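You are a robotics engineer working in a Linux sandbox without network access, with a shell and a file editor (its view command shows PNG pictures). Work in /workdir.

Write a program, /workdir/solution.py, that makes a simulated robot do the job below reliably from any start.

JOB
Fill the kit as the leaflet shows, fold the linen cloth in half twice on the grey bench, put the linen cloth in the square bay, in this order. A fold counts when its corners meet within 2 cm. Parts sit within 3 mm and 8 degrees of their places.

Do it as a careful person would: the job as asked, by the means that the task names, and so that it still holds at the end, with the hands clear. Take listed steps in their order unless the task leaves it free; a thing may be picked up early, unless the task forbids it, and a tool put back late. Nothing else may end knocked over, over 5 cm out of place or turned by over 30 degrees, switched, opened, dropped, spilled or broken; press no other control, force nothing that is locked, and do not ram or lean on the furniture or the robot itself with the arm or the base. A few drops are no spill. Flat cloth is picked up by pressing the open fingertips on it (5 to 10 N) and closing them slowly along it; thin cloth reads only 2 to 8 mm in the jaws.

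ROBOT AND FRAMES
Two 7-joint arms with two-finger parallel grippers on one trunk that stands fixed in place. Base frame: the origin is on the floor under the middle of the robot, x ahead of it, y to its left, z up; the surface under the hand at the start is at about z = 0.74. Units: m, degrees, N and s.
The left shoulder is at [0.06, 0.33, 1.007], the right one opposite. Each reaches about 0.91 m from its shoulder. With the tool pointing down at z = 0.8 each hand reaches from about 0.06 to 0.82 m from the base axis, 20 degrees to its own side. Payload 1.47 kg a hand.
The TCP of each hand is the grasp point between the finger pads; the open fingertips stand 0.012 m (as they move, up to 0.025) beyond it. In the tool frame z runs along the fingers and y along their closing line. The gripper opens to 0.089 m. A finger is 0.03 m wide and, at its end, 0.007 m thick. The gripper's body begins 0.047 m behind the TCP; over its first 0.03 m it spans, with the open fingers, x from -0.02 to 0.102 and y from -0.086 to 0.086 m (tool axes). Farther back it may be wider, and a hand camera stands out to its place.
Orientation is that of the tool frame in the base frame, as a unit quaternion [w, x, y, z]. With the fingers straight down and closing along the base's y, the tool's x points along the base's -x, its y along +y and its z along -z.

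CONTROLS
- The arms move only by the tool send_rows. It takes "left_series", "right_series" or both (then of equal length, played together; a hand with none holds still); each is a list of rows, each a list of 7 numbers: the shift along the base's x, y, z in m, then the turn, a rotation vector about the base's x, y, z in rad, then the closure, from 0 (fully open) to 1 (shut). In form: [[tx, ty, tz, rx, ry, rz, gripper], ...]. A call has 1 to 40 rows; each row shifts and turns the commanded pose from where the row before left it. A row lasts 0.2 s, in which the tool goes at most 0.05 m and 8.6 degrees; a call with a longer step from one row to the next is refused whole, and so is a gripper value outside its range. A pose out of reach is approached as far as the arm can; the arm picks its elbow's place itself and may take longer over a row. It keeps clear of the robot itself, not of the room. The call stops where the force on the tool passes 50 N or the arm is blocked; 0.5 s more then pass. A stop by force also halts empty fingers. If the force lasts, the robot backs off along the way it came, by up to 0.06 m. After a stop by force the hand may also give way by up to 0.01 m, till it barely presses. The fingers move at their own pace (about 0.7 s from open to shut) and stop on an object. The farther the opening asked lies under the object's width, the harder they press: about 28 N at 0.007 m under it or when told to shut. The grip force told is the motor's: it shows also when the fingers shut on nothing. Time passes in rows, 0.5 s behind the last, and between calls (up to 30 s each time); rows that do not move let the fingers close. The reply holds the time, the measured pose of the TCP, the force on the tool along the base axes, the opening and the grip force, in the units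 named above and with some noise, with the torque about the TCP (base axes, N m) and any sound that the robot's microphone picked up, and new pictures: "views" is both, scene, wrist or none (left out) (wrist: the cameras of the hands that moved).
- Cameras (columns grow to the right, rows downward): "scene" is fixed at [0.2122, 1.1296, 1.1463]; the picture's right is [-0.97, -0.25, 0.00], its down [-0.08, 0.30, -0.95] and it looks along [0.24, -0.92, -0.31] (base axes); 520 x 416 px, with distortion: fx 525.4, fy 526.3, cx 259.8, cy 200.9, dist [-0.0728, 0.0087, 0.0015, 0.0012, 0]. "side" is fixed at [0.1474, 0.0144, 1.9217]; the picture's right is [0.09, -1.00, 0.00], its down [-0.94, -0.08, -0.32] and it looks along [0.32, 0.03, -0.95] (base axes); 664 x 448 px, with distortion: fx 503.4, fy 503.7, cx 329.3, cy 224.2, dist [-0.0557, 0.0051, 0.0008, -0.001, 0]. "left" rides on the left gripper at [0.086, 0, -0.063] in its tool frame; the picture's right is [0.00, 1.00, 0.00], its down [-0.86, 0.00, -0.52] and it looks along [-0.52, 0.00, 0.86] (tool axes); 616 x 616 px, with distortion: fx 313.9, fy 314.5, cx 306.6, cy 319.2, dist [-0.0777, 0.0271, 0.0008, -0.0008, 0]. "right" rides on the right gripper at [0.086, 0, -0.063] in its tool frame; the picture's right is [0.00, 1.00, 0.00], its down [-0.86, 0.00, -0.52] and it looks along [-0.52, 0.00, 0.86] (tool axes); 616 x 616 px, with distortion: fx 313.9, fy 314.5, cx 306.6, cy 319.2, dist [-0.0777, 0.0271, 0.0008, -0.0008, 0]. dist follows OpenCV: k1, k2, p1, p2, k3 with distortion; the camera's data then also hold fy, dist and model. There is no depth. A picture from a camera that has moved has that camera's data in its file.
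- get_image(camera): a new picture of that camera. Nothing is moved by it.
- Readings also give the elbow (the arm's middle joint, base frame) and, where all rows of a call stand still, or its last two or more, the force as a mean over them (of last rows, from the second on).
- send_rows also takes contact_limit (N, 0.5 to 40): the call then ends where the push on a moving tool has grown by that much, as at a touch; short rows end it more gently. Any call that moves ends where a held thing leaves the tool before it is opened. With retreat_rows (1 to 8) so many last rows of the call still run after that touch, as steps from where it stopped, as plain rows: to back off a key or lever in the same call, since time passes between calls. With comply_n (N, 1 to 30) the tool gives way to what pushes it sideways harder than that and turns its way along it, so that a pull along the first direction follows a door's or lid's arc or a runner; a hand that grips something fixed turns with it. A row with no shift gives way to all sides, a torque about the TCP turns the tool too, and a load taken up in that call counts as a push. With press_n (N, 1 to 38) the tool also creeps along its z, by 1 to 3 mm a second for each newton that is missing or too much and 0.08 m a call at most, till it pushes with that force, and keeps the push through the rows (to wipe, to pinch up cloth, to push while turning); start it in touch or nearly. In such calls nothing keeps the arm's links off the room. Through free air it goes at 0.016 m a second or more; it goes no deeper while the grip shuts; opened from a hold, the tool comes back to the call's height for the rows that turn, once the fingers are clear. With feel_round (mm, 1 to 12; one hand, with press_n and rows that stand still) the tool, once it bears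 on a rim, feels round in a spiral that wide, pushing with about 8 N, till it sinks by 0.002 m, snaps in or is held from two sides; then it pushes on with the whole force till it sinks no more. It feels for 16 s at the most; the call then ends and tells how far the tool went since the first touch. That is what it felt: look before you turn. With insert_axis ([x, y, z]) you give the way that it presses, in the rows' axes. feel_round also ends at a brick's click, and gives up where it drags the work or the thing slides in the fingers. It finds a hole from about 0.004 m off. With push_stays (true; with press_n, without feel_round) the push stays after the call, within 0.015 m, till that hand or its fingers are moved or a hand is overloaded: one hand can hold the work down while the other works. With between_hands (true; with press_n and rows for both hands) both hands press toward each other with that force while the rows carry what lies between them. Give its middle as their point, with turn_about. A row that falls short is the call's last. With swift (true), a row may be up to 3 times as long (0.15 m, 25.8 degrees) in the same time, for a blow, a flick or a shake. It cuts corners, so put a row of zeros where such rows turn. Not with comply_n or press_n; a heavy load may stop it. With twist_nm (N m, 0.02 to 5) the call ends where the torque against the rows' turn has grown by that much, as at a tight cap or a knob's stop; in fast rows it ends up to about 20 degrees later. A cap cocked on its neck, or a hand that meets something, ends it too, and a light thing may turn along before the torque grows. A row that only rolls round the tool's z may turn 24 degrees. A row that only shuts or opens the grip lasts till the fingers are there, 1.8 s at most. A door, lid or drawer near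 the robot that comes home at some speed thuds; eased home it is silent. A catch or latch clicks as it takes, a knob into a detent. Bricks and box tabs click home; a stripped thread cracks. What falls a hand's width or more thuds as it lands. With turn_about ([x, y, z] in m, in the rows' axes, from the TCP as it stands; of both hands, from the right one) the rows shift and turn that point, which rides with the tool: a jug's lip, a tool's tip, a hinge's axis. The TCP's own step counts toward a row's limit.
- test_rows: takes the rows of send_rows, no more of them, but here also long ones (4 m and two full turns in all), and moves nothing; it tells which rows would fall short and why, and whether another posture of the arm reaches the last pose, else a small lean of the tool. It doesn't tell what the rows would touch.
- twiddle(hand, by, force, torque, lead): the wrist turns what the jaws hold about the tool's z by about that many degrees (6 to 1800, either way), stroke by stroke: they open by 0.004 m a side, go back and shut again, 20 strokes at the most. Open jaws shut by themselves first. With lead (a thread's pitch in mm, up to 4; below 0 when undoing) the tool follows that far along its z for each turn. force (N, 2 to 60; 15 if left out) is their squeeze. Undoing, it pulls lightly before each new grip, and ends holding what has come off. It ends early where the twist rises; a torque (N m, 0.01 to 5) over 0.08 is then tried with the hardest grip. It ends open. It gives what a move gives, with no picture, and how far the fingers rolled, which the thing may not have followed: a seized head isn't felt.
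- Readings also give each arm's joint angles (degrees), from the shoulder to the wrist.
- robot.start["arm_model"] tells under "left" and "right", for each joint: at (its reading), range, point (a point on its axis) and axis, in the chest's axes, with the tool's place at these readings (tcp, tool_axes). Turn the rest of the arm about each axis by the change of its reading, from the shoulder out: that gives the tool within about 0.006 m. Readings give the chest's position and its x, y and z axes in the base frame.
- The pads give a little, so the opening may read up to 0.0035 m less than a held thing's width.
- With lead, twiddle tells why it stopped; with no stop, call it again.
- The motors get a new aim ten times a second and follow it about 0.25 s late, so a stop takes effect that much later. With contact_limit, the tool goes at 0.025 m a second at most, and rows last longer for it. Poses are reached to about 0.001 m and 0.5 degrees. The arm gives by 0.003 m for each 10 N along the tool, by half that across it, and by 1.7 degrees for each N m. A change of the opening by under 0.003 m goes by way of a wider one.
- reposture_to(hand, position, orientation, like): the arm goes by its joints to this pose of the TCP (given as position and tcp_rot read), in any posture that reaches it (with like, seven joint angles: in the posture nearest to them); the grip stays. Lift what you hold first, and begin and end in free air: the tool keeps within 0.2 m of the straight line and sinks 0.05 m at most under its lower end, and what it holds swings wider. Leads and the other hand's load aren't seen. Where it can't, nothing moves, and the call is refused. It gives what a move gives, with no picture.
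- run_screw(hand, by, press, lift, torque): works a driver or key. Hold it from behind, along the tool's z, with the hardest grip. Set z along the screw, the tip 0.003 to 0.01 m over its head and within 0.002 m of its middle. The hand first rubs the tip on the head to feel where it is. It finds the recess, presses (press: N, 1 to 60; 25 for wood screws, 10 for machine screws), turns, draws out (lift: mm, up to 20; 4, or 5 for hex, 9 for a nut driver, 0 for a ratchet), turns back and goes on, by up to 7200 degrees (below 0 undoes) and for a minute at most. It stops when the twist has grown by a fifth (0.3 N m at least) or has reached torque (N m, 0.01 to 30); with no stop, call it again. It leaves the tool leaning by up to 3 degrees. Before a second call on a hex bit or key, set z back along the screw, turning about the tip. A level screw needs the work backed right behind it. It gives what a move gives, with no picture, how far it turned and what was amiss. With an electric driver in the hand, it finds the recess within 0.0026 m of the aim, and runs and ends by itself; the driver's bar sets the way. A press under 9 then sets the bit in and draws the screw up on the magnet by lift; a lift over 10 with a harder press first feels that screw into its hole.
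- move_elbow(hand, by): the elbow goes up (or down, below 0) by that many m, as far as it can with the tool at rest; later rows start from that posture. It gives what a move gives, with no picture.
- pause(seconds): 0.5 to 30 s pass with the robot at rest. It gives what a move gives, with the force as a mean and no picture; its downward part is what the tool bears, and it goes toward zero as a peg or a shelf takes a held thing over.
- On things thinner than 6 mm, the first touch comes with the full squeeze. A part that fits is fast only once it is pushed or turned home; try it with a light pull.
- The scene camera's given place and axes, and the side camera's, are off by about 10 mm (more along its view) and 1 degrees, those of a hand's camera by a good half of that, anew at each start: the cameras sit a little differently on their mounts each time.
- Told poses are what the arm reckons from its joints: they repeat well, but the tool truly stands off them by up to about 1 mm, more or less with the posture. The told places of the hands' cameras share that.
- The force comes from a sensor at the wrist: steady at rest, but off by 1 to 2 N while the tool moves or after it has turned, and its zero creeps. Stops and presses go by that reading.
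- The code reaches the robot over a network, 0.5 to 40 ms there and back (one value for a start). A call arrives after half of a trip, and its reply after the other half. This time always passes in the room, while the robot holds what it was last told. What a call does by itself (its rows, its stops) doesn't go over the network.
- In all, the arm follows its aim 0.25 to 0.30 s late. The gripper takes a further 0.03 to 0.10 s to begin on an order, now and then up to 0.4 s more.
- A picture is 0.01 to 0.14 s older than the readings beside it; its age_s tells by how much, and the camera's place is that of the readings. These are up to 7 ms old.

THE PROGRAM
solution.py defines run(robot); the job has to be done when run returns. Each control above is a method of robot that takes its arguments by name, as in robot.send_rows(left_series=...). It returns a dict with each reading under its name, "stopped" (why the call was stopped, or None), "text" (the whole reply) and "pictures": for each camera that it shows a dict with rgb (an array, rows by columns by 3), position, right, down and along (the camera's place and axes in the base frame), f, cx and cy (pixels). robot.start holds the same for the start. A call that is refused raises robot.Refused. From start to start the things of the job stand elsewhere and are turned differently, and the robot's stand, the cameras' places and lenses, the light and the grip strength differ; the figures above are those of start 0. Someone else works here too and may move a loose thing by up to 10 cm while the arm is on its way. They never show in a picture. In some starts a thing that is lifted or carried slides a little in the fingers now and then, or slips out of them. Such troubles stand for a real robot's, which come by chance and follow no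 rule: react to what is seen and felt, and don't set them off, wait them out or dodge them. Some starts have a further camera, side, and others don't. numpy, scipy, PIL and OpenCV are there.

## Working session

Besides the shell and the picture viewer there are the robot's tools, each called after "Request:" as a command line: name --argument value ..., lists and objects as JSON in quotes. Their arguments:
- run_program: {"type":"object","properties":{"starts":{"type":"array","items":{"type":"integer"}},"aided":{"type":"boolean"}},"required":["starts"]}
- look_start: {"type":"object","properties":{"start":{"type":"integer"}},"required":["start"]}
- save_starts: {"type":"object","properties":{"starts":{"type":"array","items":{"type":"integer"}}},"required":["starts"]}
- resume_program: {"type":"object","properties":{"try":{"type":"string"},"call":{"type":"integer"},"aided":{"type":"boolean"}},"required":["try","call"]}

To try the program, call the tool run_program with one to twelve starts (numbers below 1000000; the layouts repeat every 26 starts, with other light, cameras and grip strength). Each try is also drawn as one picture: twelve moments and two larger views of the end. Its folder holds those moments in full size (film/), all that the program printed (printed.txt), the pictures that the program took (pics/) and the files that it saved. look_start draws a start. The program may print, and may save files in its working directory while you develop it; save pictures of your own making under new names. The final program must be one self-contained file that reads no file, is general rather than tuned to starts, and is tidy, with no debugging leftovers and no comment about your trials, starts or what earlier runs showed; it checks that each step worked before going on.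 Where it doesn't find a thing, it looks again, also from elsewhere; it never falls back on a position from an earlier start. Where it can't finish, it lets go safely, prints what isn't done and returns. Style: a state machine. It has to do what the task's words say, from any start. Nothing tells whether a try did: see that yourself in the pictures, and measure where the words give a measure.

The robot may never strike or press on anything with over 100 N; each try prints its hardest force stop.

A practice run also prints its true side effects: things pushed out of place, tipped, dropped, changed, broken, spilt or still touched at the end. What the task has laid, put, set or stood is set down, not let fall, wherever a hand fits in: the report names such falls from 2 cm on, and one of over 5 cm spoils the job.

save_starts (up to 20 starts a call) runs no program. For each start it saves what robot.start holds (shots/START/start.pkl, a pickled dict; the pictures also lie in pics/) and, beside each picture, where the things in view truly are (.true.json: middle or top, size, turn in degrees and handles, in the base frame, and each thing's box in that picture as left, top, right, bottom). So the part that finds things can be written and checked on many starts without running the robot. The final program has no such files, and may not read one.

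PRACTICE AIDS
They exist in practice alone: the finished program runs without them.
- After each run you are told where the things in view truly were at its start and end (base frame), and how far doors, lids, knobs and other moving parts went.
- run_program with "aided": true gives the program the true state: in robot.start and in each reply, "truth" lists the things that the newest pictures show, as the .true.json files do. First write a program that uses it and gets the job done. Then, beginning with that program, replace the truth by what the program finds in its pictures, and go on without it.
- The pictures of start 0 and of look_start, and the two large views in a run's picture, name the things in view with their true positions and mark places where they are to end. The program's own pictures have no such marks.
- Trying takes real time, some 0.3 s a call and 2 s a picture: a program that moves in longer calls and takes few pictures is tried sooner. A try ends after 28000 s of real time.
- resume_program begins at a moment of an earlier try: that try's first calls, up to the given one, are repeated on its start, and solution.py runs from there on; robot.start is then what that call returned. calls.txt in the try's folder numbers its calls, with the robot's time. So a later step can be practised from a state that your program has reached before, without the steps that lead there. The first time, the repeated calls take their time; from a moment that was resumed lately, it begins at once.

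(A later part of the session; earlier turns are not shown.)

```bash
cd /workdir && cat dev/m0.py dev/m3.py dev/devlib.py; cat st
```

```text
# cloth statistics
def mm(x): return np.round(np.asarray(x)*1000).astype(int).tolist()
def ms(x): return ','.join(map(str,mm(x)))
def spread(C): return norm(C[:,None]-C).max()
def pplan(p,kit):
    d=lambda s:','.join(map(str,s.attitude.tolist())); c=p.course
    return 'none' if c is None else f"c{p.cost:.1f} b{bearing(c.back):.0f} "+' '.join(d(a)+'>'+d(b) for a,b in zip(p.takes,p.carries))
def wrapm(cls,name,before=None,after=None):
    f=getattr(cls,name)
    def g(self,*a,**k):
        if before: before(self,*a,**k)
        r=f(self,*a,**k)
        if after: after(self,r,*a,**k)
        return r
    setattr(cls,name,g)
def has(): return 'linen cloth' in TRUTH
def peek(h): return View(h.rig.note(h.rig.robot.get_image(camera=h.side))['pictures'][h.side],h)
def stack(back,z=0.741):
    C=own(); D=C-C.mean(0); return f'S{spread(C)*1000:.0f} b {ms(D@back)} s {ms(D@np.cross(back,UP))} z {ms(C[:,2]-z)}'
def _looked(F,r):
    m=F.cloth.map; b=F.box; s=f'  a{m.area/CLOTH_SIDE**2:.2f} {b.depth*1000:.0f}x{b.width*1000:.0f} f{m.area/b.depth/b.width:.2f}'
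    g=F.worst_corner()
    if g[0]<1: s+=f' gap {g[0]*1000:.0f} at {ms(F.kit.from_base(g[1])[:2])}'
    if not has(): print(s); return
    C=own()
    if F.is_open():
        T=m.tips(b); I=[norm(C-t).argmin() for t in T]; sk=lambda P:(P[2:].mean(0)-P[:2].mean(0))@unit((P[1]-P[0])*(1,1,0))*1000
        print(s,''.join(map(str,I)),'skew %.0f true %.0f'%(sk(T),sk(C[I])),'z',ms(C[:,2]-0.741))
    elif 0.38<m.area/CLOTH_SIDE**2<0.6 and b.depth<0.17:
        o=np.argsort(C@b.across); P=[sorted(o[:2]),sorted(o[2:])]
        print(s,'STRIP',' '.join(f'{i}{j} al {mm((C[i]-C[j])@b.across)} bk {mm((C[i]-C[j])@b.back)}' for i,j in P),'z',ms(C[:,2]-0.741))
    elif spread(C)<0.08: print(s,'PACKET',stack(b.back))
    else: print(s)
wrapm(Folder,'look',after=_looked)
def _draw(F,p,first=0,**k):
    if not first: print(f'   c{p.cost:.1f} b{bearing(p.course.back):.0f} jaw',' '.join(f'{q.hand.opening*1000:.1f}' for q in p.pinches))
wrapm(Folder,'lift',before=_draw)
def _drw(F,p,*a):
    if TAG[0]=='open_cloth': print('   span',mm(0.235-norm(p.carries[1].shift)),'jaw',' '.join(f'{q.hand.opening*1000:.1f}' for q in p.pinches))
wrapm(Folder,'draw',before=_drw)
def _bit(F,r,edge,inward): print(f'   bite {F.rig.right.opening*1000:.1f} at',ms(F.kit.from_base(edge)[:2]),f'dir {bearing(inward):.0f} len',mm(norm(np.subtract(*F.strip()))))
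wrapm(Folder,'bite',after=_bit)
def _ch(F,*hands):
    if not all(holds_cloth(h) for h in hands): print('   jaw',' '.join(f'{h.opening*1000:.1f}' for h in hands),f'z{hands[0].position[2]:.2f}')
wrapm(Folder,'check_held',before=_ch)
def _po(F,p,pinches):
    if has(): C=own(); print('   try',' '.join(f'c{norm(C-q.point).argmin()}:{norm(C-q.point).min()*1000:.0f}' for q in pinches),'' if p.course else 'none')
wrapm(Folder,'plan_opening',after=_po)
def _st(F,r,packet):
    b=packet.box(heading(F.kit.yaw)); P=F.kit.from_base(packet.outline)[:,:2]-BAY_MIDDLE
    s=f'  bay {r} {ms(np.ptp(P,axis=0))} {ms(P.min(0))} {ms(P.max(0))}'
    if has(): s+=f" FINAL {stack(heading(-90),FLOOR_Z)} at {ms((F.kit.from_base(own().mean(0))[:2]-BAY_MIDDLE))}"
    print(s)
wrapm(Folder,'is_stowed',after=_st)
QUIET=('next_part','put_part','find_cloth','sight_left','sight_right','check_bay')
def spy(job):
    for st in State:
        n=st.name.lower()
        if hasattr(job,n):
            def wrapf(f,n):
                def g():
                    TAG[0]=n+(' '+job.part.name if job.part else '')
                    if n not in QUIET: print(round(job.rig.state['t']),TAG[0])
                    return f()
                return g
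            setattr(job,n,wrapf(getattr(job,n),n))
def main(robot,prepare=None):
    np.set_printoptions(precision=1)
    job=Job(robot); job.rig.note(robot.start)
    if prepare: prepare(job)
    spy(job)
    try: job.run(); print('END',round(job.rig.state['t']),'elbow-wall',mm(ELB[0]-job.folder.kit.at(0,BENCH_END,0)[1]) if job.folder else '')
    except Exception:
        import traceback; print(traceback.format_exc()[-900:])
    finally: dump()
def cloth_only(job,most=14):
    def sr():
        job.rig.left.travel(parked(job.rig.left,None)); kit=job.sight(job.rig.right); sc=Scene(job.rig,kit)
        print('CAL',repr((kit.middle.round(5).tolist(),round(float(kit.yaw),3),job.rig.right.mount_error.round(5).tolist(),job.rig.right.colour_cast.round(3).tolist())))
        for p in LEAFLET: sc.placements[p]=standing(p,kit.at(*p.pocket,SEAT_Z))
        job.folder=Folder(job.rig,sc); return State.FIND_CLOTH
    job.sight_right=sr; job.check_kit=lambda: State.END
    RULES[State.FIND_CLOTH]=(most,RULES[State.FIND_CLOTH][1])
ELB=[9.0]
wrapm(Rig,'note',after=lambda s,r,*a: ELB.__setitem__(0,min(ELB[0],s.state['right_elbow'][1])))
def _ck(Fi,r):
    if 'class kit' not in TRUTH: print('  kit',r); return
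    k=Kit(tr('class kit')[:2],TRUTH['class kit']['yaw']+90.0)
    E=np.array([[*(tr(p.name)-standing(p,k.at(*p.pocket,SEAT_Z)).middle)*1000,TRUTH[p.name]['tilt']] for p in LEAFLET])
    print('  KIT',r,'xy %.1f z %.1f tilt %.0f'%(norm(E[:,:2]).max(),abs(E[:,2]).max(),E[:,3].max()))
wrapm(Filler,'check_kit',after=_ck)
QUIET+=('pick_part','search_parts','inspect_part')
def prep(job):
    RULES[State.FIND_CLOTH]=(15,RULES[State.FIND_CLOTH][1])
    def sr(f):
        def g():
            r=f(); h=job.rig.right
            if job.folder and not job.visits[State.FIND_CLOTH,None]: kit=job.folder.kit; print('CAL',repr((kit.middle.round(5).tolist(),round(float(kit.yaw),3),h.mount_error.round(5).tolist(),h.colour_cast.round(3).tolist())))
            return r
        return g
    job.check_kit=sr(job.check_kit)
    for s in (State.STOW_CLOTH,): RULES[s]=(2,RULES[s][1])
    cb0=job.check_bay
    def cb():
        if job.folds==2 and not job.folder.is_stowed(job.folder.look_into_bay()): return State.END
        return cb0()
    job.check_bay=cb
def run(robot): main(robot,prep)
# ---- development helpers ----
import pickle, time
np.set_printoptions(precision=4, suppress=True, linewidth=200)
TRUTH = {}
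_note = Rig.note
def _note2(self, reply):
    for t in reply.get('truth') or []: TRUTH[t['name']] = t
    o = [l for l in reply['text'].split('\n') if not l.startswith(('left_', 'right_', 'chest', 't:', 'taken')) and 'joints allow' not in l and 'as much as was asked' not in l and 'stops so far' not in l and 'it sank and' not in l]
    if o: print('  !', reply.get('t'), o)
    return _note(self, reply)
Rig.note = _note2
LOG = []
_vinit = View.__init__
def _vinit2(self, picture, hand):
    _vinit(self, picture, hand)
    st = hand.rig.state
    if getattr(hand.rig, 'logging', True):
        pic = {k: v for k, v in picture.items() if k != 'rgb'}
        pic['png'] = cv2.imencode('.png', self.rgb)[1]
        LOG.append(dict(pic=pic, side=hand.side, tag=TAG[0], err=hand.mount_error.copy(), truth={t['name']: t for t in st.get('truth') or []},
                        state={k: v for k, v in st.items() if k not in ('pictures', 'truth', 'text')}))
View.__init__ = _vinit2
TAG = ['']
def dump():
    pickle.dump(LOG, open('log.pkl', 'wb'))
def devrig(robot):
    rig = Rig(robot); rig.note(robot.start); return rig
def tr(name): return np.array(TRUTH[name]['centre'])
def own(tag=None, rig=None):
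    c = TRUTH['linen cloth']
    if tag: print(tag, c['own_corners'], c['lies_open'], c['top_z'])
    return np.array(c['own_corners'])
def joints(h): print('  J', h.side, h.rig.state['t'], h.reading('joint angles'), 'elbow', h.reading('elbow'), 'err', np.round(h.measured()[0] - h.position, 4))
import builtins
_lines=[]
def print(*a,**k):
    import io; b=io.StringIO(); builtins.print(*a,file=b,**k); _lines.append(b.getvalue())
    open('dev.txt','w').write(''.join(_lines))
#!/bin/bash
# st runprefix : dev.txt of all starts of a run, repeats dropped
cd /workdir; for r in $(ls -d runs/$1* | sort -t t -k3 -n); do echo "== ${r#runs/}"; grep -v -e ^CAL $r/dev.txt | sed "s/, 'hardest press[^']*'//; /^  ! [0-9.]* \['hardest/d; s/ out of reach, approached as far as the arm can//" | awk '{k=$0; gsub(/[0-9.]/,"",k); if (k ~ /ecover|ECOVER|!/ && ++n[k]>2) next; print}' | cut -c1-${W:-170} | ${G:-cat}; done; date
```

Request:
run_program --starts '[31,46,48,65,69,74,42,57,64,66,72,27]' --aided true

```text
start 31: the program ran to its end; ended at 481 s after 246 calls; force stops 0; side effects: none; picture: runs/118_start31/film.png
truly, at the start (base frame, m): green gel jar middle [0.34, 0.569, 0.766], turned -100.0 degrees; blue gel jar middle [0.301, 0.469, 0.761], turned -118.0 degrees; pink gel jar middle [0.331, 0.402, 0.766], turned 57.0 degrees; purple gel jar middle [0.556, 0.465, 0.766], turned -104.0 degrees; beige gel jar middle [0.448, 0.637, 0.754], turned 119.0 degrees; ring mould middle [0.378, 0.632, 0.751], turned -176.0 degrees; mixing beaker middle [0.408, 0.515, 0.772], turned 124.0 degrees; gloss bottle middle [0.415, 0.438, 0.791], turned 23.0 degrees; yellow tint bottle middle [0.629, 0.548, 0.787], turned 125.0 degrees; red tint bottle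 middle [0.5, 0.454, 0.787], turned 28.0 degrees; small resin bottle middle [0.587, 0.398, 0.799], turned 164.0 degrees; linen cloth middle [0.475, -0.222, 0.756], its own corners [[0.547, -0.303, 0.741], [0.5, -0.211, 0.74], [0.399, -0.146, 0.741], [0.361, -0.242, 0.741]], 27% lying open; grey bench top [0.685, 0.305, 0.74], turned -90.0 degrees; square bay top [0.462, 0.094, 0.757], turned -90.0 degrees; class kit middle [0.462, 0.177, 0.762], turned -90.0 degrees; kit board middle [0.58, 0.275, 0.75], turned -90.0 degrees
truly, at the end (base frame, m): green gel jar middle [0.34, 0.569, 0.766], turned -100.0 degrees; blue gel jar middle [0.301, 0.469, 0.76], turned -118.0 degrees; pink gel jar middle [0.331, 0.402, 0.766], turned 57.0 degrees; purple gel jar middle [0.556, 0.465, 0.766], turned -104.0 degrees; beige gel jar middle [0.448, 0.637, 0.754], turned 119.0 degrees; ring mould middle [0.378, 0.632, 0.751], turned -176.0 degrees; mixing beaker middle [0.408, 0.515, 0.772], turned 124.0 degrees; gloss bottle middle [0.415, 0.438, 0.791], turned 23.0 degrees; yellow tint bottle middle [0.629, 0.548, 0.787], turned 125.0 degrees; red tint bottle middle [0.5, 0.454, 0.787], turned 28.0 degrees; small resin bottle middle [0.587, 0.398, 0.799], turned 164.0 degrees; linen cloth middle [0.458, 0.093, 0.76], its own corners [[0.401, 0.019, 0.762], [0.402, 0.019, 0.758], [0.392, 0.038, 0.772], [0.402, 0.019, 0.763]], 26% lying open; grey bench top [0.685, 0.305, 0.74], turned -90.0 degrees; square bay top [0.462, 0.095, 0.757], turned -90.0 degrees; class kit middle [0.462, 0.178, 0.762], turned -90.0 degrees; kit board middle [0.58, 0.275, 0.75], turned -90.0 degrees

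start 46: the program ran to its end; ended at 465 s after 256 calls; force stops 0; side effects: none; picture: runs/118_start46/film.png
truly, at the start (base frame, m): green gel jar middle [0.672, 0.328, 0.766], turned -170.0 degrees; blue gel jar middle [0.75, 0.467, 0.766], turned 136.0 degrees; pink gel jar middle [0.525, 0.335, 0.766], turned -100.0 degrees; purple gel jar middle [0.399, 0.236, 0.76], turned -97.0 degrees; beige gel jar middle [0.662, 0.504, 0.754], turned -92.0 degrees; ring mould middle [0.519, 0.455, 0.763], turned 24.0 degrees; mixing beaker middle [0.54, 0.516, 0.76], turned 86.0 degrees; gloss bottle middle [0.605, 0.498, 0.779], turned -94.0 degrees; yellow tint bottle middle [0.422, 0.393, 0.787], turned 66.0 degrees; red tint bottle middle [0.555, 0.393, 0.787], turned 137.0 degrees; small resin bottle middle [0.616, 0.298, 0.799], turned 125.0 degrees; linen cloth middle [0.539, -0.259, 0.757], its own corners [[0.555, -0.372, 0.741], [0.56, -0.27, 0.741], [0.524, -0.175, 0.741], [0.424, -0.219, 0.741]], 27% lying open; grey bench top [0.785, 0.205, 0.74], turned -90.0 degrees; square bay top [0.562, -0.006, 0.757], turned -90.0 degrees; class kit middle [0.562, 0.077, 0.762], turned -90.0 degrees; kit board middle [0.68, 0.175, 0.75], turned -90.0 degrees
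truly, at the end (base frame, m): green gel jar middle [0.672, 0.328, 0.766], turned -170.0 degrees; blue gel jar middle [0.75, 0.467, 0.766], turned 136.0 degrees; pink gel jar middle [0.525, 0.335, 0.766], turned -100.0 degrees; purple gel jar middle [0.399, 0.236, 0.76], turned -97.0 degrees; beige gel jar middle [0.662, 0.504, 0.754], turned -92.0 degrees; ring mould middle [0.519, 0.455, 0.763], turned 24.0 degrees; mixing beaker middle [0.54, 0.516, 0.76], turned 86.0 degrees; gloss bottle middle [0.605, 0.498, 0.779], turned -94.0 degrees; yellow tint bottle middle [0.422, 0.393, 0.787], turned 66.0 degrees; red tint bottle middle [0.555, 0.393, 0.787], turned 137.0 degrees; small resin bottle middle [0.616, 0.298, 0.799], turned 125.0 degrees; linen cloth middle [0.56, 0.017, 0.762], its own corners [[0.499, -0.054, 0.758], [0.501, -0.049, 0.759], [0.5, -0.053, 0.767], [0.498, -0.038, 0.771]], 25% lying open; grey bench top [0.785, 0.205, 0.74], turned -90.0 degrees; square bay top [0.562, -0.005, 0.757], turned -90.0 degrees; class kit middle [0.562, 0.078, 0.762], turned -90.0 degrees; kit board middle [0.68, 0.175, 0.75], turned -90.0 degrees

start 48: the program ran to its end; ended at 510 s after 269 calls; force stops 0; side effects: none; picture: runs/118_start48/film.png
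truly, at the start (base frame, m): green gel jar middle [0.453, 0.238, 0.766], turned -126.0 degrees; blue gel jar middle [0.39, 0.237, 0.766], turned -49.0 degrees; pink gel jar middle [0.541, 0.388, 0.754], turned -39.0 degrees; purple gel jar middle [0.476, 0.293, 0.766], turned -90.0 degrees; beige gel jar middle [0.464, 0.349, 0.754], turned -52.0 degrees; ring mould middle [0.596, 0.295, 0.763], turned 129.0 degrees; mixing beaker middle [0.396, 0.378, 0.76], turned 101.0 degrees; gloss bottle middle [0.715, 0.283, 0.791], turned -176.0 degrees; yellow tint bottle middle [0.417, 0.153, 0.787], turned -138.0 degrees; red tint bottle middle [0.66, 0.291, 0.787], turned -157.0 degrees; small resin bottle middle [0.352, 0.327, 0.787], turned -110.0 degrees; linen cloth middle [0.533, -0.406, 0.756], its own corners [[0.617, -0.468, 0.741], [0.558, -0.398, 0.741], [0.45, -0.349, 0.741], [0.418, -0.462, 0.741]], 30% lying open; grey bench top [0.735, 0.055, 0.74], turned -90.0 degrees; square bay top [0.512, -0.156, 0.757], turned -90.0 degrees; class kit middle [0.512, -0.073, 0.762], turned -90.0 degrees; kit board middle [0.63, 0.025, 0.75], turned -90.0 degrees
truly, at the end (base frame, m): green gel jar middle [0.453, 0.238, 0.766], turned -126.0 degrees; blue gel jar middle [0.39, 0.237, 0.766], turned -49.0 degrees; pink gel jar middle [0.541, 0.388, 0.754], turned -39.0 degrees; purple gel jar middle [0.476, 0.293, 0.766], turned -90.0 degrees; beige gel jar middle [0.464, 0.349, 0.754], turned -52.0 degrees; ring mould middle [0.596, 0.295, 0.763], turned 129.0 degrees; mixing beaker middle [0.396, 0.378, 0.76], turned 101.0 degrees; gloss bottle middle [0.715, 0.283, 0.791], turned -176.0 degrees; yellow tint bottle middle [0.417, 0.153, 0.787], turned -138.0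 degrees; red tint bottle middle [0.66, 0.291, 0.787], turned -157.0 degrees; small resin bottle middle [0.352, 0.327, 0.787], turned -110.0 degrees; linen cloth middle [0.508, -0.16, 0.76], its own corners [[0.449, -0.235, 0.76], [0.451, -0.233, 0.761], [0.454, -0.236, 0.761], [0.451, -0.219, 0.77]], 26% lying open; grey bench top [0.735, 0.055, 0.74], turned -90.0 degrees; square bay top [0.512, -0.155, 0.757], turned -90.0 degrees; class kit middle [0.512, -0.072, 0.762], turned -90.0 degrees; kit board middle [0.63, 0.025, 0.75], turned -90.0 degrees

start 65: the program ran to its end; ended at 412 s after 225 calls; force stops 0; side effects: none; picture: runs/118_start65/film.png
truly, at the start (base frame, m): green gel jar middle [0.377, 0.491, 0.766], turned 99.0 degrees; blue gel jar middle [0.403, 0.395, 0.766], turned -74.0 degrees; pink gel jar middle [0.655, 0.421, 0.766], turned 144.0 degrees; purple gel jar middle [0.451, 0.529, 0.766], turned -169.0 degrees; beige gel jar middle [0.587, 0.594, 0.754], turned 71.0 degrees; ring mould middle [0.476, 0.405, 0.763], turned -90.0 degrees; mixing beaker middle [0.492, 0.609, 0.76], turned 0.0 degrees; gloss bottle middle [0.528, 0.446, 0.791], turned -163.0 degrees; yellow tint bottle middle [0.508, 0.55, 0.787], turned -113.0 degrees; red tint bottle middle [0.655, 0.531, 0.787], turned -177.0 degrees; small resin bottle middle [0.721, 0.568, 0.799], turned 125.0 degrees; linen cloth middle [0.491, -0.214, 0.755], its own corners [[0.57, -0.287, 0.741], [0.511, -0.222, 0.741], [0.418, -0.149, 0.741], [0.383, -0.253, 0.741]], 27% lying open; grey bench top [0.735, 0.305, 0.74], turned -90.0 degrees; square bay top [0.512, 0.094, 0.757], turned -90.0 degrees; class kit middle [0.512, 0.177, 0.762],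 turned -90.0 degrees
truly, at the end (base frame, m): green gel jar middle [0.377, 0.491, 0.766], turned 99.0 degrees; blue gel jar middle [0.403, 0.395, 0.766], turned -74.0 degrees; pink gel jar middle [0.655, 0.421, 0.766], turned 144.0 degrees; purple gel jar middle [0.451, 0.529, 0.766], turned -169.0 degrees; beige gel jar middle [0.587, 0.594, 0.754], turned 71.0 degrees; ring mould middle [0.476, 0.405, 0.763], turned -90.0 degrees; mixing beaker middle [0.492, 0.609, 0.76], turned 0.0 degrees; gloss bottle middle [0.528, 0.446, 0.791], turned -163.0 degrees; yellow tint bottle middle [0.508, 0.55, 0.787], turned -113.0 degrees; red tint bottle middle [0.655, 0.531, 0.787], turned -177.0 degrees; small resin bottle middle [0.721, 0.568, 0.799], turned 125.0 degrees; linen cloth middle [0.51, 0.101, 0.762], its own corners [[0.449, 0.031, 0.759], [0.446, 0.043, 0.759], [0.441, 0.041, 0.763], [0.442, 0.048, 0.768]], 24% lying open; grey bench top [0.735, 0.305, 0.74], turned -90.0 degrees; square bay top [0.512, 0.095, 0.757], turned -90.0 degrees; class kit middle [0.512, 0.178, 0.762], turned -90.0 degrees; kit board middle [0.63, 0.275, 0.75], turned -90.0 degrees

start 69: the program ran to its end; ended at 442 s after 246 calls; force stops 0; side effects: none; picture: runs/118_start69/film.png
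truly, at the start (base frame, m): green gel jar middle [0.443, 0.581, 0.754], turned -90.0 degrees; blue gel jar middle [0.551, 0.427, 0.766], turned -108.0 degrees; pink gel jar middle [0.429, 0.441, 0.766], turned 88.0 degrees; purple gel jar middle [0.668, 0.34, 0.766], turned 169.0 degrees; beige gel jar middle [0.761, 0.518, 0.766], turned 49.0 degrees; ring mould middle [0.432, 0.502, 0.763], turned 59.0 degrees; mixing beaker middle [0.572, 0.555, 0.757], turned -178.0 degrees; gloss bottle middle [0.553, 0.352, 0.791], turned -72.0 degrees; yellow tint bottle middle [0.501, 0.554, 0.775], turned -23.0 degrees; red tint bottle middle [0.715, 0.399, 0.787], turned 1.0 degrees; small resin bottle middle [0.599, 0.348, 0.799], turned 15.0 degrees; linen cloth middle [0.546, -0.233, 0.757], its own corners [[0.595, -0.332, 0.741], [0.562, -0.252, 0.741], [0.511, -0.146, 0.741], [0.434, -0.201, 0.741]], 25% lying open; grey bench top [0.785, 0.255, 0.74], turned -90.0 degrees; square bay top [0.562, 0.044, 0.757], turned -90.0 degrees; class kit middle [0.562, 0.127, 0.762], turned -90.0 degrees; kit board middle [0.68, 0.225, 0.75], turned -90.0 degrees
truly, at the end (base frame, m): green gel jar middle [0.443, 0.581, 0.754], turned -90.0 degrees; blue gel jar middle [0.551, 0.427, 0.766], turned -108.0 degrees; pink gel jar middle [0.429, 0.441, 0.766], turned 88.0 degrees; purple gel jar middle [0.668, 0.34, 0.766], turned 169.0 degrees; beige gel jar middle [0.761, 0.518, 0.766], turned 49.0 degrees; ring mould middle [0.432, 0.502, 0.763], turned 58.0 degrees; mixing beaker middle [0.572, 0.555, 0.757], turned -178.0 degrees; gloss bottle middle [0.553, 0.352, 0.791], turned -72.0 degrees; yellow tint bottle middle [0.501, 0.554, 0.775], turned -23.0 degrees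; red tint bottle middle [0.715, 0.399, 0.787], turned 1.0 degrees; small resin bottle middle [0.599, 0.348, 0.799], turned 15.0 degrees; linen cloth middle [0.565, 0.045, 0.762], its own corners [[0.515, -0.044, 0.758], [0.511, -0.022, 0.759], [0.509, -0.024, 0.76], [0.496, -0.001, 0.768]], 27% lying open; grey bench top [0.785, 0.255, 0.74], turned -90.0 degrees; square bay top [0.562, 0.045, 0.757], turned -90.0 degrees; class kit middle [0.562, 0.128, 0.762], turned -90.0 degrees; kit board middle [0.68, 0.225, 0.75], turned -90.0 degrees

start 74: the program ran to its end; ended at 396 s after 158 calls; force stops 0; side effects: none; picture: runs/118_start74/film.png
truly, at the start (base frame, m): green gel jar middle [0.453, 0.238, 0.766], turned -127.0 degrees; blue gel jar middle [0.39, 0.237, 0.766], turned -49.0 degrees; pink gel jar middle [0.541, 0.388, 0.754], turned -39.0 degrees; purple gel jar middle [0.476, 0.293, 0.766], turned -90.0 degrees; beige gel jar middle [0.464, 0.349, 0.754], turned -52.0 degrees; ring mould middle [0.596, 0.295, 0.763], turned 129.0 degrees; mixing beaker middle [0.396, 0.378, 0.76], turned 101.0 degrees; gloss bottle middle [0.715, 0.283, 0.791], turned -176.0 degrees; yellow tint bottle middle [0.417, 0.153, 0.787], turned -138.0 degrees; red tint bottle middle [0.66, 0.291, 0.787], turned -157.0 degrees; small resin bottle middle [0.352, 0.326, 0.787], turned -110.0 degrees; linen cloth middle [0.533, -0.406, 0.756], its own corners [[0.617, -0.468, 0.741], [0.558, -0.398, 0.741], [0.45, -0.349, 0.741], [0.417, -0.462, 0.741]], 30% lying open; grey bench top [0.735, 0.055, 0.74], turned -90.0 degrees; square bay top [0.512, -0.156, 0.757], turned -90.0 degrees; class kit middle [0.512, -0.073, 0.762], turned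 -90.0 degrees; kit board middle [0.63, 0.025, 0.75], turned -90.0 degrees
truly, at the end (base frame, m): green gel jar middle [0.453, 0.238, 0.766], turned -127.0 degrees; blue gel jar middle [0.39, 0.237, 0.766], turned -49.0 degrees; pink gel jar middle [0.541, 0.388, 0.754], turned -39.0 degrees; purple gel jar middle [0.476, 0.293, 0.766], turned -90.0 degrees; beige gel jar middle [0.464, 0.349, 0.754], turned -52.0 degrees; ring mould middle [0.596, 0.295, 0.763], turned 129.0 degrees; mixing beaker middle [0.396, 0.378, 0.76], turned 101.0 degrees; gloss bottle middle [0.715, 0.283, 0.791], turned -176.0 degrees; yellow tint bottle middle [0.417, 0.153, 0.787], turned -138.0 degrees; red tint bottle middle [0.66, 0.291, 0.787], turned -157.0 degrees; small resin bottle middle [0.352, 0.326, 0.787], turned -110.0 degrees; linen cloth middle [0.517, -0.419, 0.741], its own corners [[0.667, -0.537, 0.741], [0.398, -0.569, 0.742], [0.371, -0.294, 0.742], [0.596, -0.301, 0.753]], 97% lying open; grey bench top [0.735, 0.055, 0.74], turned -90.0 degrees; square bay top [0.512, -0.156, 0.757], turned -90.0 degrees; folded green t-shirt middle [0.5, 0.707, 0.771], turned -89.0 degrees; folded green t-shirt middle [0.508, 0.712, 0.75], turned -91.0 degrees

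start 42: the program ran to its end; ended at 408 s after 216 calls; force stops 0; side effects: none; picture: runs/118_start42/film.png
truly, at the start (base frame, m): green gel jar middle [0.469, 0.197, 0.766], turned 109.0 degrees; blue gel jar middle [0.383, 0.194, 0.766], turned 14.0 degrees; pink gel jar middle [0.558, 0.346, 0.766], turned -44.0 degrees; purple gel jar middle [0.569, 0.44, 0.754], turned 25.0 degrees; beige gel jar middle [0.504, 0.41, 0.754], turned -114.0 degrees; ring mould middle [0.494, 0.332, 0.763], turned -169.0 degrees; mixing beaker middle [0.643, 0.242, 0.772], turned 82.0 degrees; gloss bottle middle [0.392, 0.272, 0.791], turned -9.0 degrees; yellow tint bottle middle [0.623, 0.289, 0.787], turned -13.0 degrees; red tint bottle middle [0.573, 0.269, 0.787], turned -105.0 degrees; small resin bottle middle [0.714, 0.332, 0.799], turned -164.0 degrees; linen cloth middle [0.582, -0.378, 0.753], its own corners [[0.59, -0.484, 0.741], [0.589, -0.393, 0.74], [0.534, -0.285, 0.741], [0.501, -0.31, 0.741]], 24% lying open; grey bench top [0.735, 0.105, 0.74], turned -90.0 degrees; square bay top [0.512, -0.106, 0.757], turned -90.0 degrees; class kit middle [0.512, -0.023, 0.762], turned -90.0 degrees; kit board middle [0.63, 0.075, 0.75], turned -90.0 degrees
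truly, at the end (base frame, m): green gel jar middle [0.469, 0.197, 0.766], turned 109.0 degrees; blue gel jar middle [0.383, 0.194, 0.766], turned 14.0 degrees; pink gel jar middle [0.558, 0.346, 0.766], turned -43.0 degrees; purple gel jar middle [0.569, 0.44, 0.754], turned 25.0 degrees; beige gel jar middle [0.504, 0.41, 0.754], turned -114.0 degrees; ring mould middle [0.494, 0.332, 0.763], turned -169.0 degrees; mixing beaker middle [0.643, 0.242, 0.772], turned 82.0 degrees; gloss bottle middle [0.392, 0.272, 0.791], turned -9.0 degrees; yellow tint bottle middle [0.623, 0.289, 0.787], turned -13.0 degrees; red tint bottle middle [0.573, 0.269, 0.787], turned -104.0 degrees; small resin bottle middle [0.714, 0.332, 0.799], turned -164.0 degrees; linen cloth middle [0.514, -0.1, 0.761], its own corners [[0.459, -0.176, 0.758], [0.459, -0.173, 0.759], [0.459, -0.176, 0.76], [0.448, -0.153, 0.768]], 25% lying open; grey bench top [0.735, 0.105, 0.74], turned -90.0 degrees; square bay top [0.512, -0.105, 0.757], turned -90.0 degrees; class kit middle [0.512, -0.022, 0.762], turned -90.0 degrees; kit board middle [0.63, 0.075, 0.75], turned -90.0 degrees

start 57: the program ran to its end; ended at 398 s after 216 calls; force stops 0; side effects: none; picture: runs/118_start57/film.png
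truly, at the start (base frame, m): green gel jar middle [0.34, 0.569, 0.766], turned -100.0 degrees; blue gel jar middle [0.301, 0.469, 0.761], turned -118.0 degrees; pink gel jar middle [0.331, 0.402, 0.766], turned 57.0 degrees; purple gel jar middle [0.556, 0.465, 0.766], turned -104.0 degrees; beige gel jar middle [0.448, 0.637, 0.754], turned 119.0 degrees; ring mould middle [0.378, 0.632, 0.751], turned -176.0 degrees; mixing beaker middle [0.408, 0.515, 0.772], turned 124.0 degrees; gloss bottle middle [0.415, 0.438, 0.791], turned 23.0 degrees; yellow tint bottle middle [0.629, 0.548, 0.787], turned 125.0 degrees; red tint bottle middle [0.5, 0.454, 0.787], turned 28.0 degrees; small resin bottle middle [0.587, 0.398, 0.799], turned 164.0 degrees; linen cloth middle [0.475, -0.222, 0.756], its own corners [[0.547, -0.303, 0.741], [0.5, -0.211, 0.74], [0.399, -0.146, 0.741], [0.361, -0.242, 0.741]], 27% lying open; grey bench top [0.685, 0.305, 0.74], turned -90.0 degrees; square bay top [0.462, 0.094, 0.757], turned -90.0 degrees; class kit middle [0.462, 0.177, 0.762], turned -90.0 degrees; kit board middle [0.58, 0.275, 0.75], turned -90.0 degrees
truly, at the end (base frame, m): green gel jar middle [0.34, 0.569, 0.766], turned -100.0 degrees; blue gel jar middle [0.301, 0.469, 0.76], turned -118.0 degrees; pink gel jar middle [0.331, 0.402, 0.766], turned 57.0 degrees; purple gel jar middle [0.556, 0.465, 0.766], turned -104.0 degrees; beige gel jar middle [0.448, 0.637, 0.754], turned 119.0 degrees; ring mould middle [0.378, 0.632, 0.751], turned -176.0 degrees; mixing beaker middle [0.408, 0.515, 0.772], turned 124.0 degrees; gloss bottle middle [0.415, 0.438, 0.791], turned 23.0 degrees; yellow tint bottle middle [0.629, 0.548, 0.787], turned 125.0 degrees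; red tint bottle middle [0.5, 0.454, 0.787], turned 28.0 degrees; small resin bottle middle [0.587, 0.398, 0.799], turned 164.0 degrees; linen cloth middle [0.459, 0.093, 0.76], its own corners [[0.402, 0.017, 0.758], [0.405, 0.02, 0.759], [0.402, 0.018, 0.759], [0.398, 0.036, 0.77]], 26% lying open; grey bench top [0.685, 0.305, 0.74], turned -90.0 degrees; square bay top [0.462, 0.094, 0.757], turned -90.0 degrees; class kit middle [0.462, 0.177, 0.762], turned -90.0 degrees; kit board middle [0.58, 0.275, 0.75], turned -90.0 degrees

start 64: the program ran to its end; ended at 412 s after 216 calls; force stops 0; side effects: none; picture: runs/118_start64/film.png
truly, at the start (base frame, m): green gel jar middle [0.352, 0.586, 0.754], turned -76.0 degrees; blue gel jar middle [0.418, 0.545, 0.754], turned -21.0 degrees; pink gel jar middle [0.565, 0.361, 0.766], turned -106.0 degrees; purple gel jar middle [0.513, 0.475, 0.766], turned -46.0 degrees; beige gel jar middle [0.3, 0.512, 0.76], turned 10.0 degrees; ring mould middle [0.469, 0.345, 0.763], turned -86.0 degrees; mixing beaker middle [0.421, 0.436, 0.772], turned 59.0 degrees; gloss bottle middle [0.35, 0.359, 0.791], turned 64.0 degrees; yellow tint bottle middle [0.612, 0.478, 0.787], turned 55.0 degrees; red tint bottle middle [0.639, 0.57, 0.751], turned 175.0 degrees; small resin bottle middle [0.537, 0.574, 0.787], turned 170.0 degrees; linen cloth middle [0.513, -0.274, 0.754], its own corners [[0.564, -0.354, 0.741], [0.525, -0.271, 0.74], [0.44, -0.201, 0.743], [0.397, -0.287, 0.741]], 27% lying open; grey bench top [0.685, 0.255, 0.74], turned -90.0 degrees; square bay top [0.462, 0.044, 0.757], turned -90.0 degrees; class kit middle [0.462, 0.127, 0.762], turned -90.0 degrees; kit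 board middle [0.58, 0.225, 0.75], turned -90.0 degrees
truly, at the end (base frame, m): green gel jar middle [0.352, 0.586, 0.754], turned -76.0 degrees; blue gel jar middle [0.418, 0.545, 0.754], turned -21.0 degrees; pink gel jar middle [0.565, 0.361, 0.766], turned -106.0 degrees; purple gel jar middle [0.513, 0.475, 0.766], turned -46.0 degrees; beige gel jar middle [0.3, 0.512, 0.76], turned 10.0 degrees; ring mould middle [0.469, 0.345, 0.763], turned -86.0 degrees; mixing beaker middle [0.421, 0.436, 0.772], turned 59.0 degrees; gloss bottle middle [0.35, 0.359, 0.791], turned 64.0 degrees; yellow tint bottle middle [0.612, 0.478, 0.787], turned 55.0 degrees; red tint bottle middle [0.639, 0.57, 0.751], turned 175.0 degrees; small resin bottle middle [0.537, 0.574, 0.787], turned 170.0 degrees; linen cloth middle [0.461, 0.045, 0.76], its own corners [[0.41, -0.033, 0.759], [0.413, -0.03, 0.759], [0.408, -0.033, 0.76], [0.399, -0.014, 0.768]], 27% lying open; grey bench top [0.685, 0.255, 0.74], turned -90.0 degrees; square bay top [0.462, 0.045, 0.757], turned -90.0 degrees; class kit middle [0.462, 0.128, 0.762], turned -90.0 degrees; kit board middle [0.58, 0.225, 0.75], turned -90.0 degrees

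start 66: the program ran to its end; ended at 405 s after 225 calls; force stops 0; side effects: none; picture: runs/118_start66/film.png
truly, at the start (base frame, m): green gel jar middle [0.531, 0.543, 0.754], turned -54.0 degrees; blue gel jar middle [0.389, 0.517, 0.754], turned 92.0 degrees; pink gel jar middle [0.334, 0.497, 0.754], turned 137.0 degrees; purple gel jar middle [0.462, 0.513, 0.754], turned 108.0 degrees; beige gel jar middle [0.363, 0.364, 0.766], turned 149.0 degrees; ring mould middle [0.426, 0.305, 0.763], turned -90.0 degrees; mixing beaker middle [0.582, 0.513, 0.757], turned -175.0 degrees; gloss bottle middle [0.614, 0.402, 0.791], turned 150.0 degrees; yellow tint bottle middle [0.574, 0.328, 0.787], turned 153.0 degrees; red tint bottle middle [0.41, 0.432, 0.787], turned 145.0 degrees; small resin bottle middle [0.333, 0.308, 0.799], turned 41.0 degrees; linen cloth middle [0.489, -0.232, 0.756], its own corners [[0.504, -0.355, 0.741], [0.498, -0.263, 0.741], [0.471, -0.141, 0.741], [0.373, -0.204, 0.741]], 28% lying open; grey bench top [0.685, 0.205, 0.74], turned -90.0 degrees; square bay top [0.462, -0.006, 0.757], turned -90.0 degrees; class kit middle [0.462, 0.077, 0.762], turned -90.0 degrees; kit board middle [0.58, 0.175, 0.75], turned -90.0 degrees
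truly, at the end (base frame, m): green gel jar middle [0.531, 0.543, 0.754], turned -54.0 degrees; blue gel jar middle [0.389, 0.517, 0.754], turned 92.0 degrees; pink gel jar middle [0.334, 0.497, 0.754], turned 137.0 degrees; purple gel jar middle [0.462, 0.513, 0.754], turned 108.0 degrees; beige gel jar middle [0.363, 0.364, 0.766], turned 149.0 degrees; ring mould middle [0.426, 0.305, 0.763], turned -90.0 degrees; mixing beaker middle [0.582, 0.513, 0.757], turned -175.0 degrees; gloss bottle middle [0.614, 0.402, 0.791], turned 150.0 degrees; yellow tint bottle middle [0.574, 0.328, 0.787], turned 153.0 degrees; red tint bottle middle [0.41, 0.432, 0.787], turned 145.0 degrees; small resin bottle middle [0.333, 0.308, 0.799], turned 41.0 degrees; linen cloth middle [0.46, -0.007, 0.76], its own corners [[0.4, -0.081, 0.758], [0.404, -0.078, 0.759], [0.407, -0.085, 0.761], [0.4, -0.067, 0.769]], 26% lying open; grey bench top [0.685, 0.205, 0.74], turned -90.0 degrees; square bay top [0.462, -0.005, 0.757], turned -90.0 degrees; class kit middle [0.462, 0.078, 0.762], turned -90.0 degrees; kit board middle [0.58, 0.175, 0.75], turned -90.0 degrees

start 72: the program ran to its end; ended at 458 s after 256 calls; force stops 0; side effects: none; picture: runs/118_start72/film.png
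truly, at the start (base frame, m): green gel jar middle [0.672, 0.328, 0.766], turned -170.0 degrees; blue gel jar middle [0.75, 0.467, 0.766], turned 137.0 degrees; pink gel jar middle [0.525, 0.335, 0.766], turned -100.0 degrees; purple gel jar middle [0.399, 0.236, 0.76], turned -97.0 degrees; beige gel jar middle [0.662, 0.504, 0.754], turned -92.0 degrees; ring mould middle [0.519, 0.455, 0.763], turned 24.0 degrees; mixing beaker middle [0.54, 0.516, 0.76], turned 86.0 degrees; gloss bottle middle [0.605, 0.498, 0.779], turned -93.0 degrees; yellow tint bottle middle [0.422, 0.393, 0.787], turned 67.0 degrees; red tint bottle middle [0.555, 0.393, 0.787], turned 137.0 degrees; small resin bottle middle [0.616, 0.298, 0.799], turned 125.0 degrees; linen cloth middle [0.539, -0.259, 0.757], its own corners [[0.555, -0.372, 0.741], [0.56, -0.269, 0.741], [0.524, -0.175, 0.741], [0.425, -0.219, 0.741]], 27% lying open; grey bench top [0.785, 0.205, 0.74], turned -90.0 degrees; square bay top [0.562, -0.006, 0.757], turned -90.0 degrees; class kit middle [0.562, 0.077, 0.762], turned -90.0 degrees
truly, at the end (base frame, m): green gel jar middle [0.672, 0.328, 0.766], turned -170.0 degrees; blue gel jar middle [0.75, 0.467, 0.766], turned 137.0 degrees; pink gel jar middle [0.525, 0.335, 0.766], turned -100.0 degrees; purple gel jar middle [0.399, 0.236, 0.76], turned -97.0 degrees; beige gel jar middle [0.662, 0.504, 0.754], turned -92.0 degrees; ring mould middle [0.519, 0.455, 0.763], turned 24.0 degrees; mixing beaker middle [0.54, 0.516, 0.76], turned 86.0 degrees; gloss bottle middle [0.605, 0.498, 0.779], turned -93.0 degrees; yellow tint bottle middle [0.422, 0.393, 0.787], turned 67.0 degrees; red tint bottle middle [0.555, 0.393, 0.787], turned 137.0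 degrees; small resin bottle middle [0.616, 0.298, 0.799], turned 125.0 degrees; linen cloth middle [0.558, 0.003, 0.762], its own corners [[0.494, -0.068, 0.758], [0.497, -0.062, 0.76], [0.498, -0.066, 0.767], [0.495, -0.048, 0.772]], 25% lying open; grey bench top [0.785, 0.205, 0.74], turned -90.0 degrees; square bay top [0.562, -0.005, 0.757], turned -90.0 degrees; class kit middle [0.562, 0.078, 0.762], turned -90.0 degrees; kit board middle [0.68, 0.175, 0.75], turned -90.0 degrees

start 27: the program ran to its end; ended at 451 s after 242 calls; force stops 0; side effects: none; picture: runs/118_start27/film.png
truly, at the start (base frame, m): green gel jar middle [0.372, 0.578, 0.754], turned -56.0 degrees; blue gel jar middle [0.473, 0.486, 0.766], turned 29.0 degrees; pink gel jar middle [0.558, 0.46, 0.766], turned 113.0 degrees; purple gel jar middle [0.487, 0.593, 0.754], turned -105.0 degrees; beige gel jar middle [0.428, 0.582, 0.754], turned 170.0 degrees; ring mould middle [0.603, 0.355, 0.763], turned -153.0 degrees; mixing beaker middle [0.516, 0.394, 0.772], turned -8.0 degrees; gloss bottle middle [0.424, 0.376, 0.791], turned 116.0 degrees; yellow tint bottle middle [0.297, 0.356, 0.775], turned 19.0 degrees; red tint bottle middle [0.612, 0.558, 0.751], turned -180.0 degrees; small resin bottle middle [0.668, 0.463, 0.799], turned 97.0 degrees; linen cloth middle [0.47, -0.246, 0.757], its own corners [[0.534, -0.334, 0.741], [0.493, -0.249, 0.741], [0.43, -0.173, 0.741], [0.359, -0.285, 0.741]], 26% lying open; grey bench top [0.685, 0.255, 0.74], turned -90.0 degrees; square bay top [0.462, 0.044, 0.757], turned -90.0 degrees; class kit middle [0.462, 0.127, 0.762], turned -90.0 degrees; kit board middle [0.58, 0.225, 0.75], turned -90.0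 degrees
truly, at the end (base frame, m): green gel jar middle [0.372, 0.578, 0.754], turned -56.0 degrees; blue gel jar middle [0.473, 0.486, 0.766], turned 29.0 degrees; pink gel jar middle [0.558, 0.46, 0.766], turned 113.0 degrees; purple gel jar middle [0.487, 0.593, 0.754], turned -105.0 degrees; beige gel jar middle [0.428, 0.582, 0.754], turned 170.0 degrees; ring mould middle [0.603, 0.355, 0.763], turned -153.0 degrees; mixing beaker middle [0.516, 0.394, 0.772], turned -8.0 degrees; gloss bottle middle [0.424, 0.376, 0.791], turned 116.0 degrees; yellow tint bottle middle [0.297, 0.356, 0.775], turned 19.0 degrees; red tint bottle middle [0.612, 0.558, 0.751], turned -180.0 degrees; small resin bottle middle [0.668, 0.463, 0.799], turned 97.0 degrees; linen cloth middle [0.457, 0.041, 0.76], its own corners [[0.403, -0.037, 0.758], [0.406, -0.032, 0.76], [0.403, -0.036, 0.761], [0.397, -0.017, 0.767]], 26% lying open; grey bench top [0.685, 0.255, 0.74], turned -90.0 degrees; square bay top [0.462, 0.044, 0.757], turned -90.0 degrees; class kit middle [0.462, 0.127, 0.762], turned -90.0 degrees; kit board middle [0.58, 0.225, 0.75], turned -90.0 degrees
```

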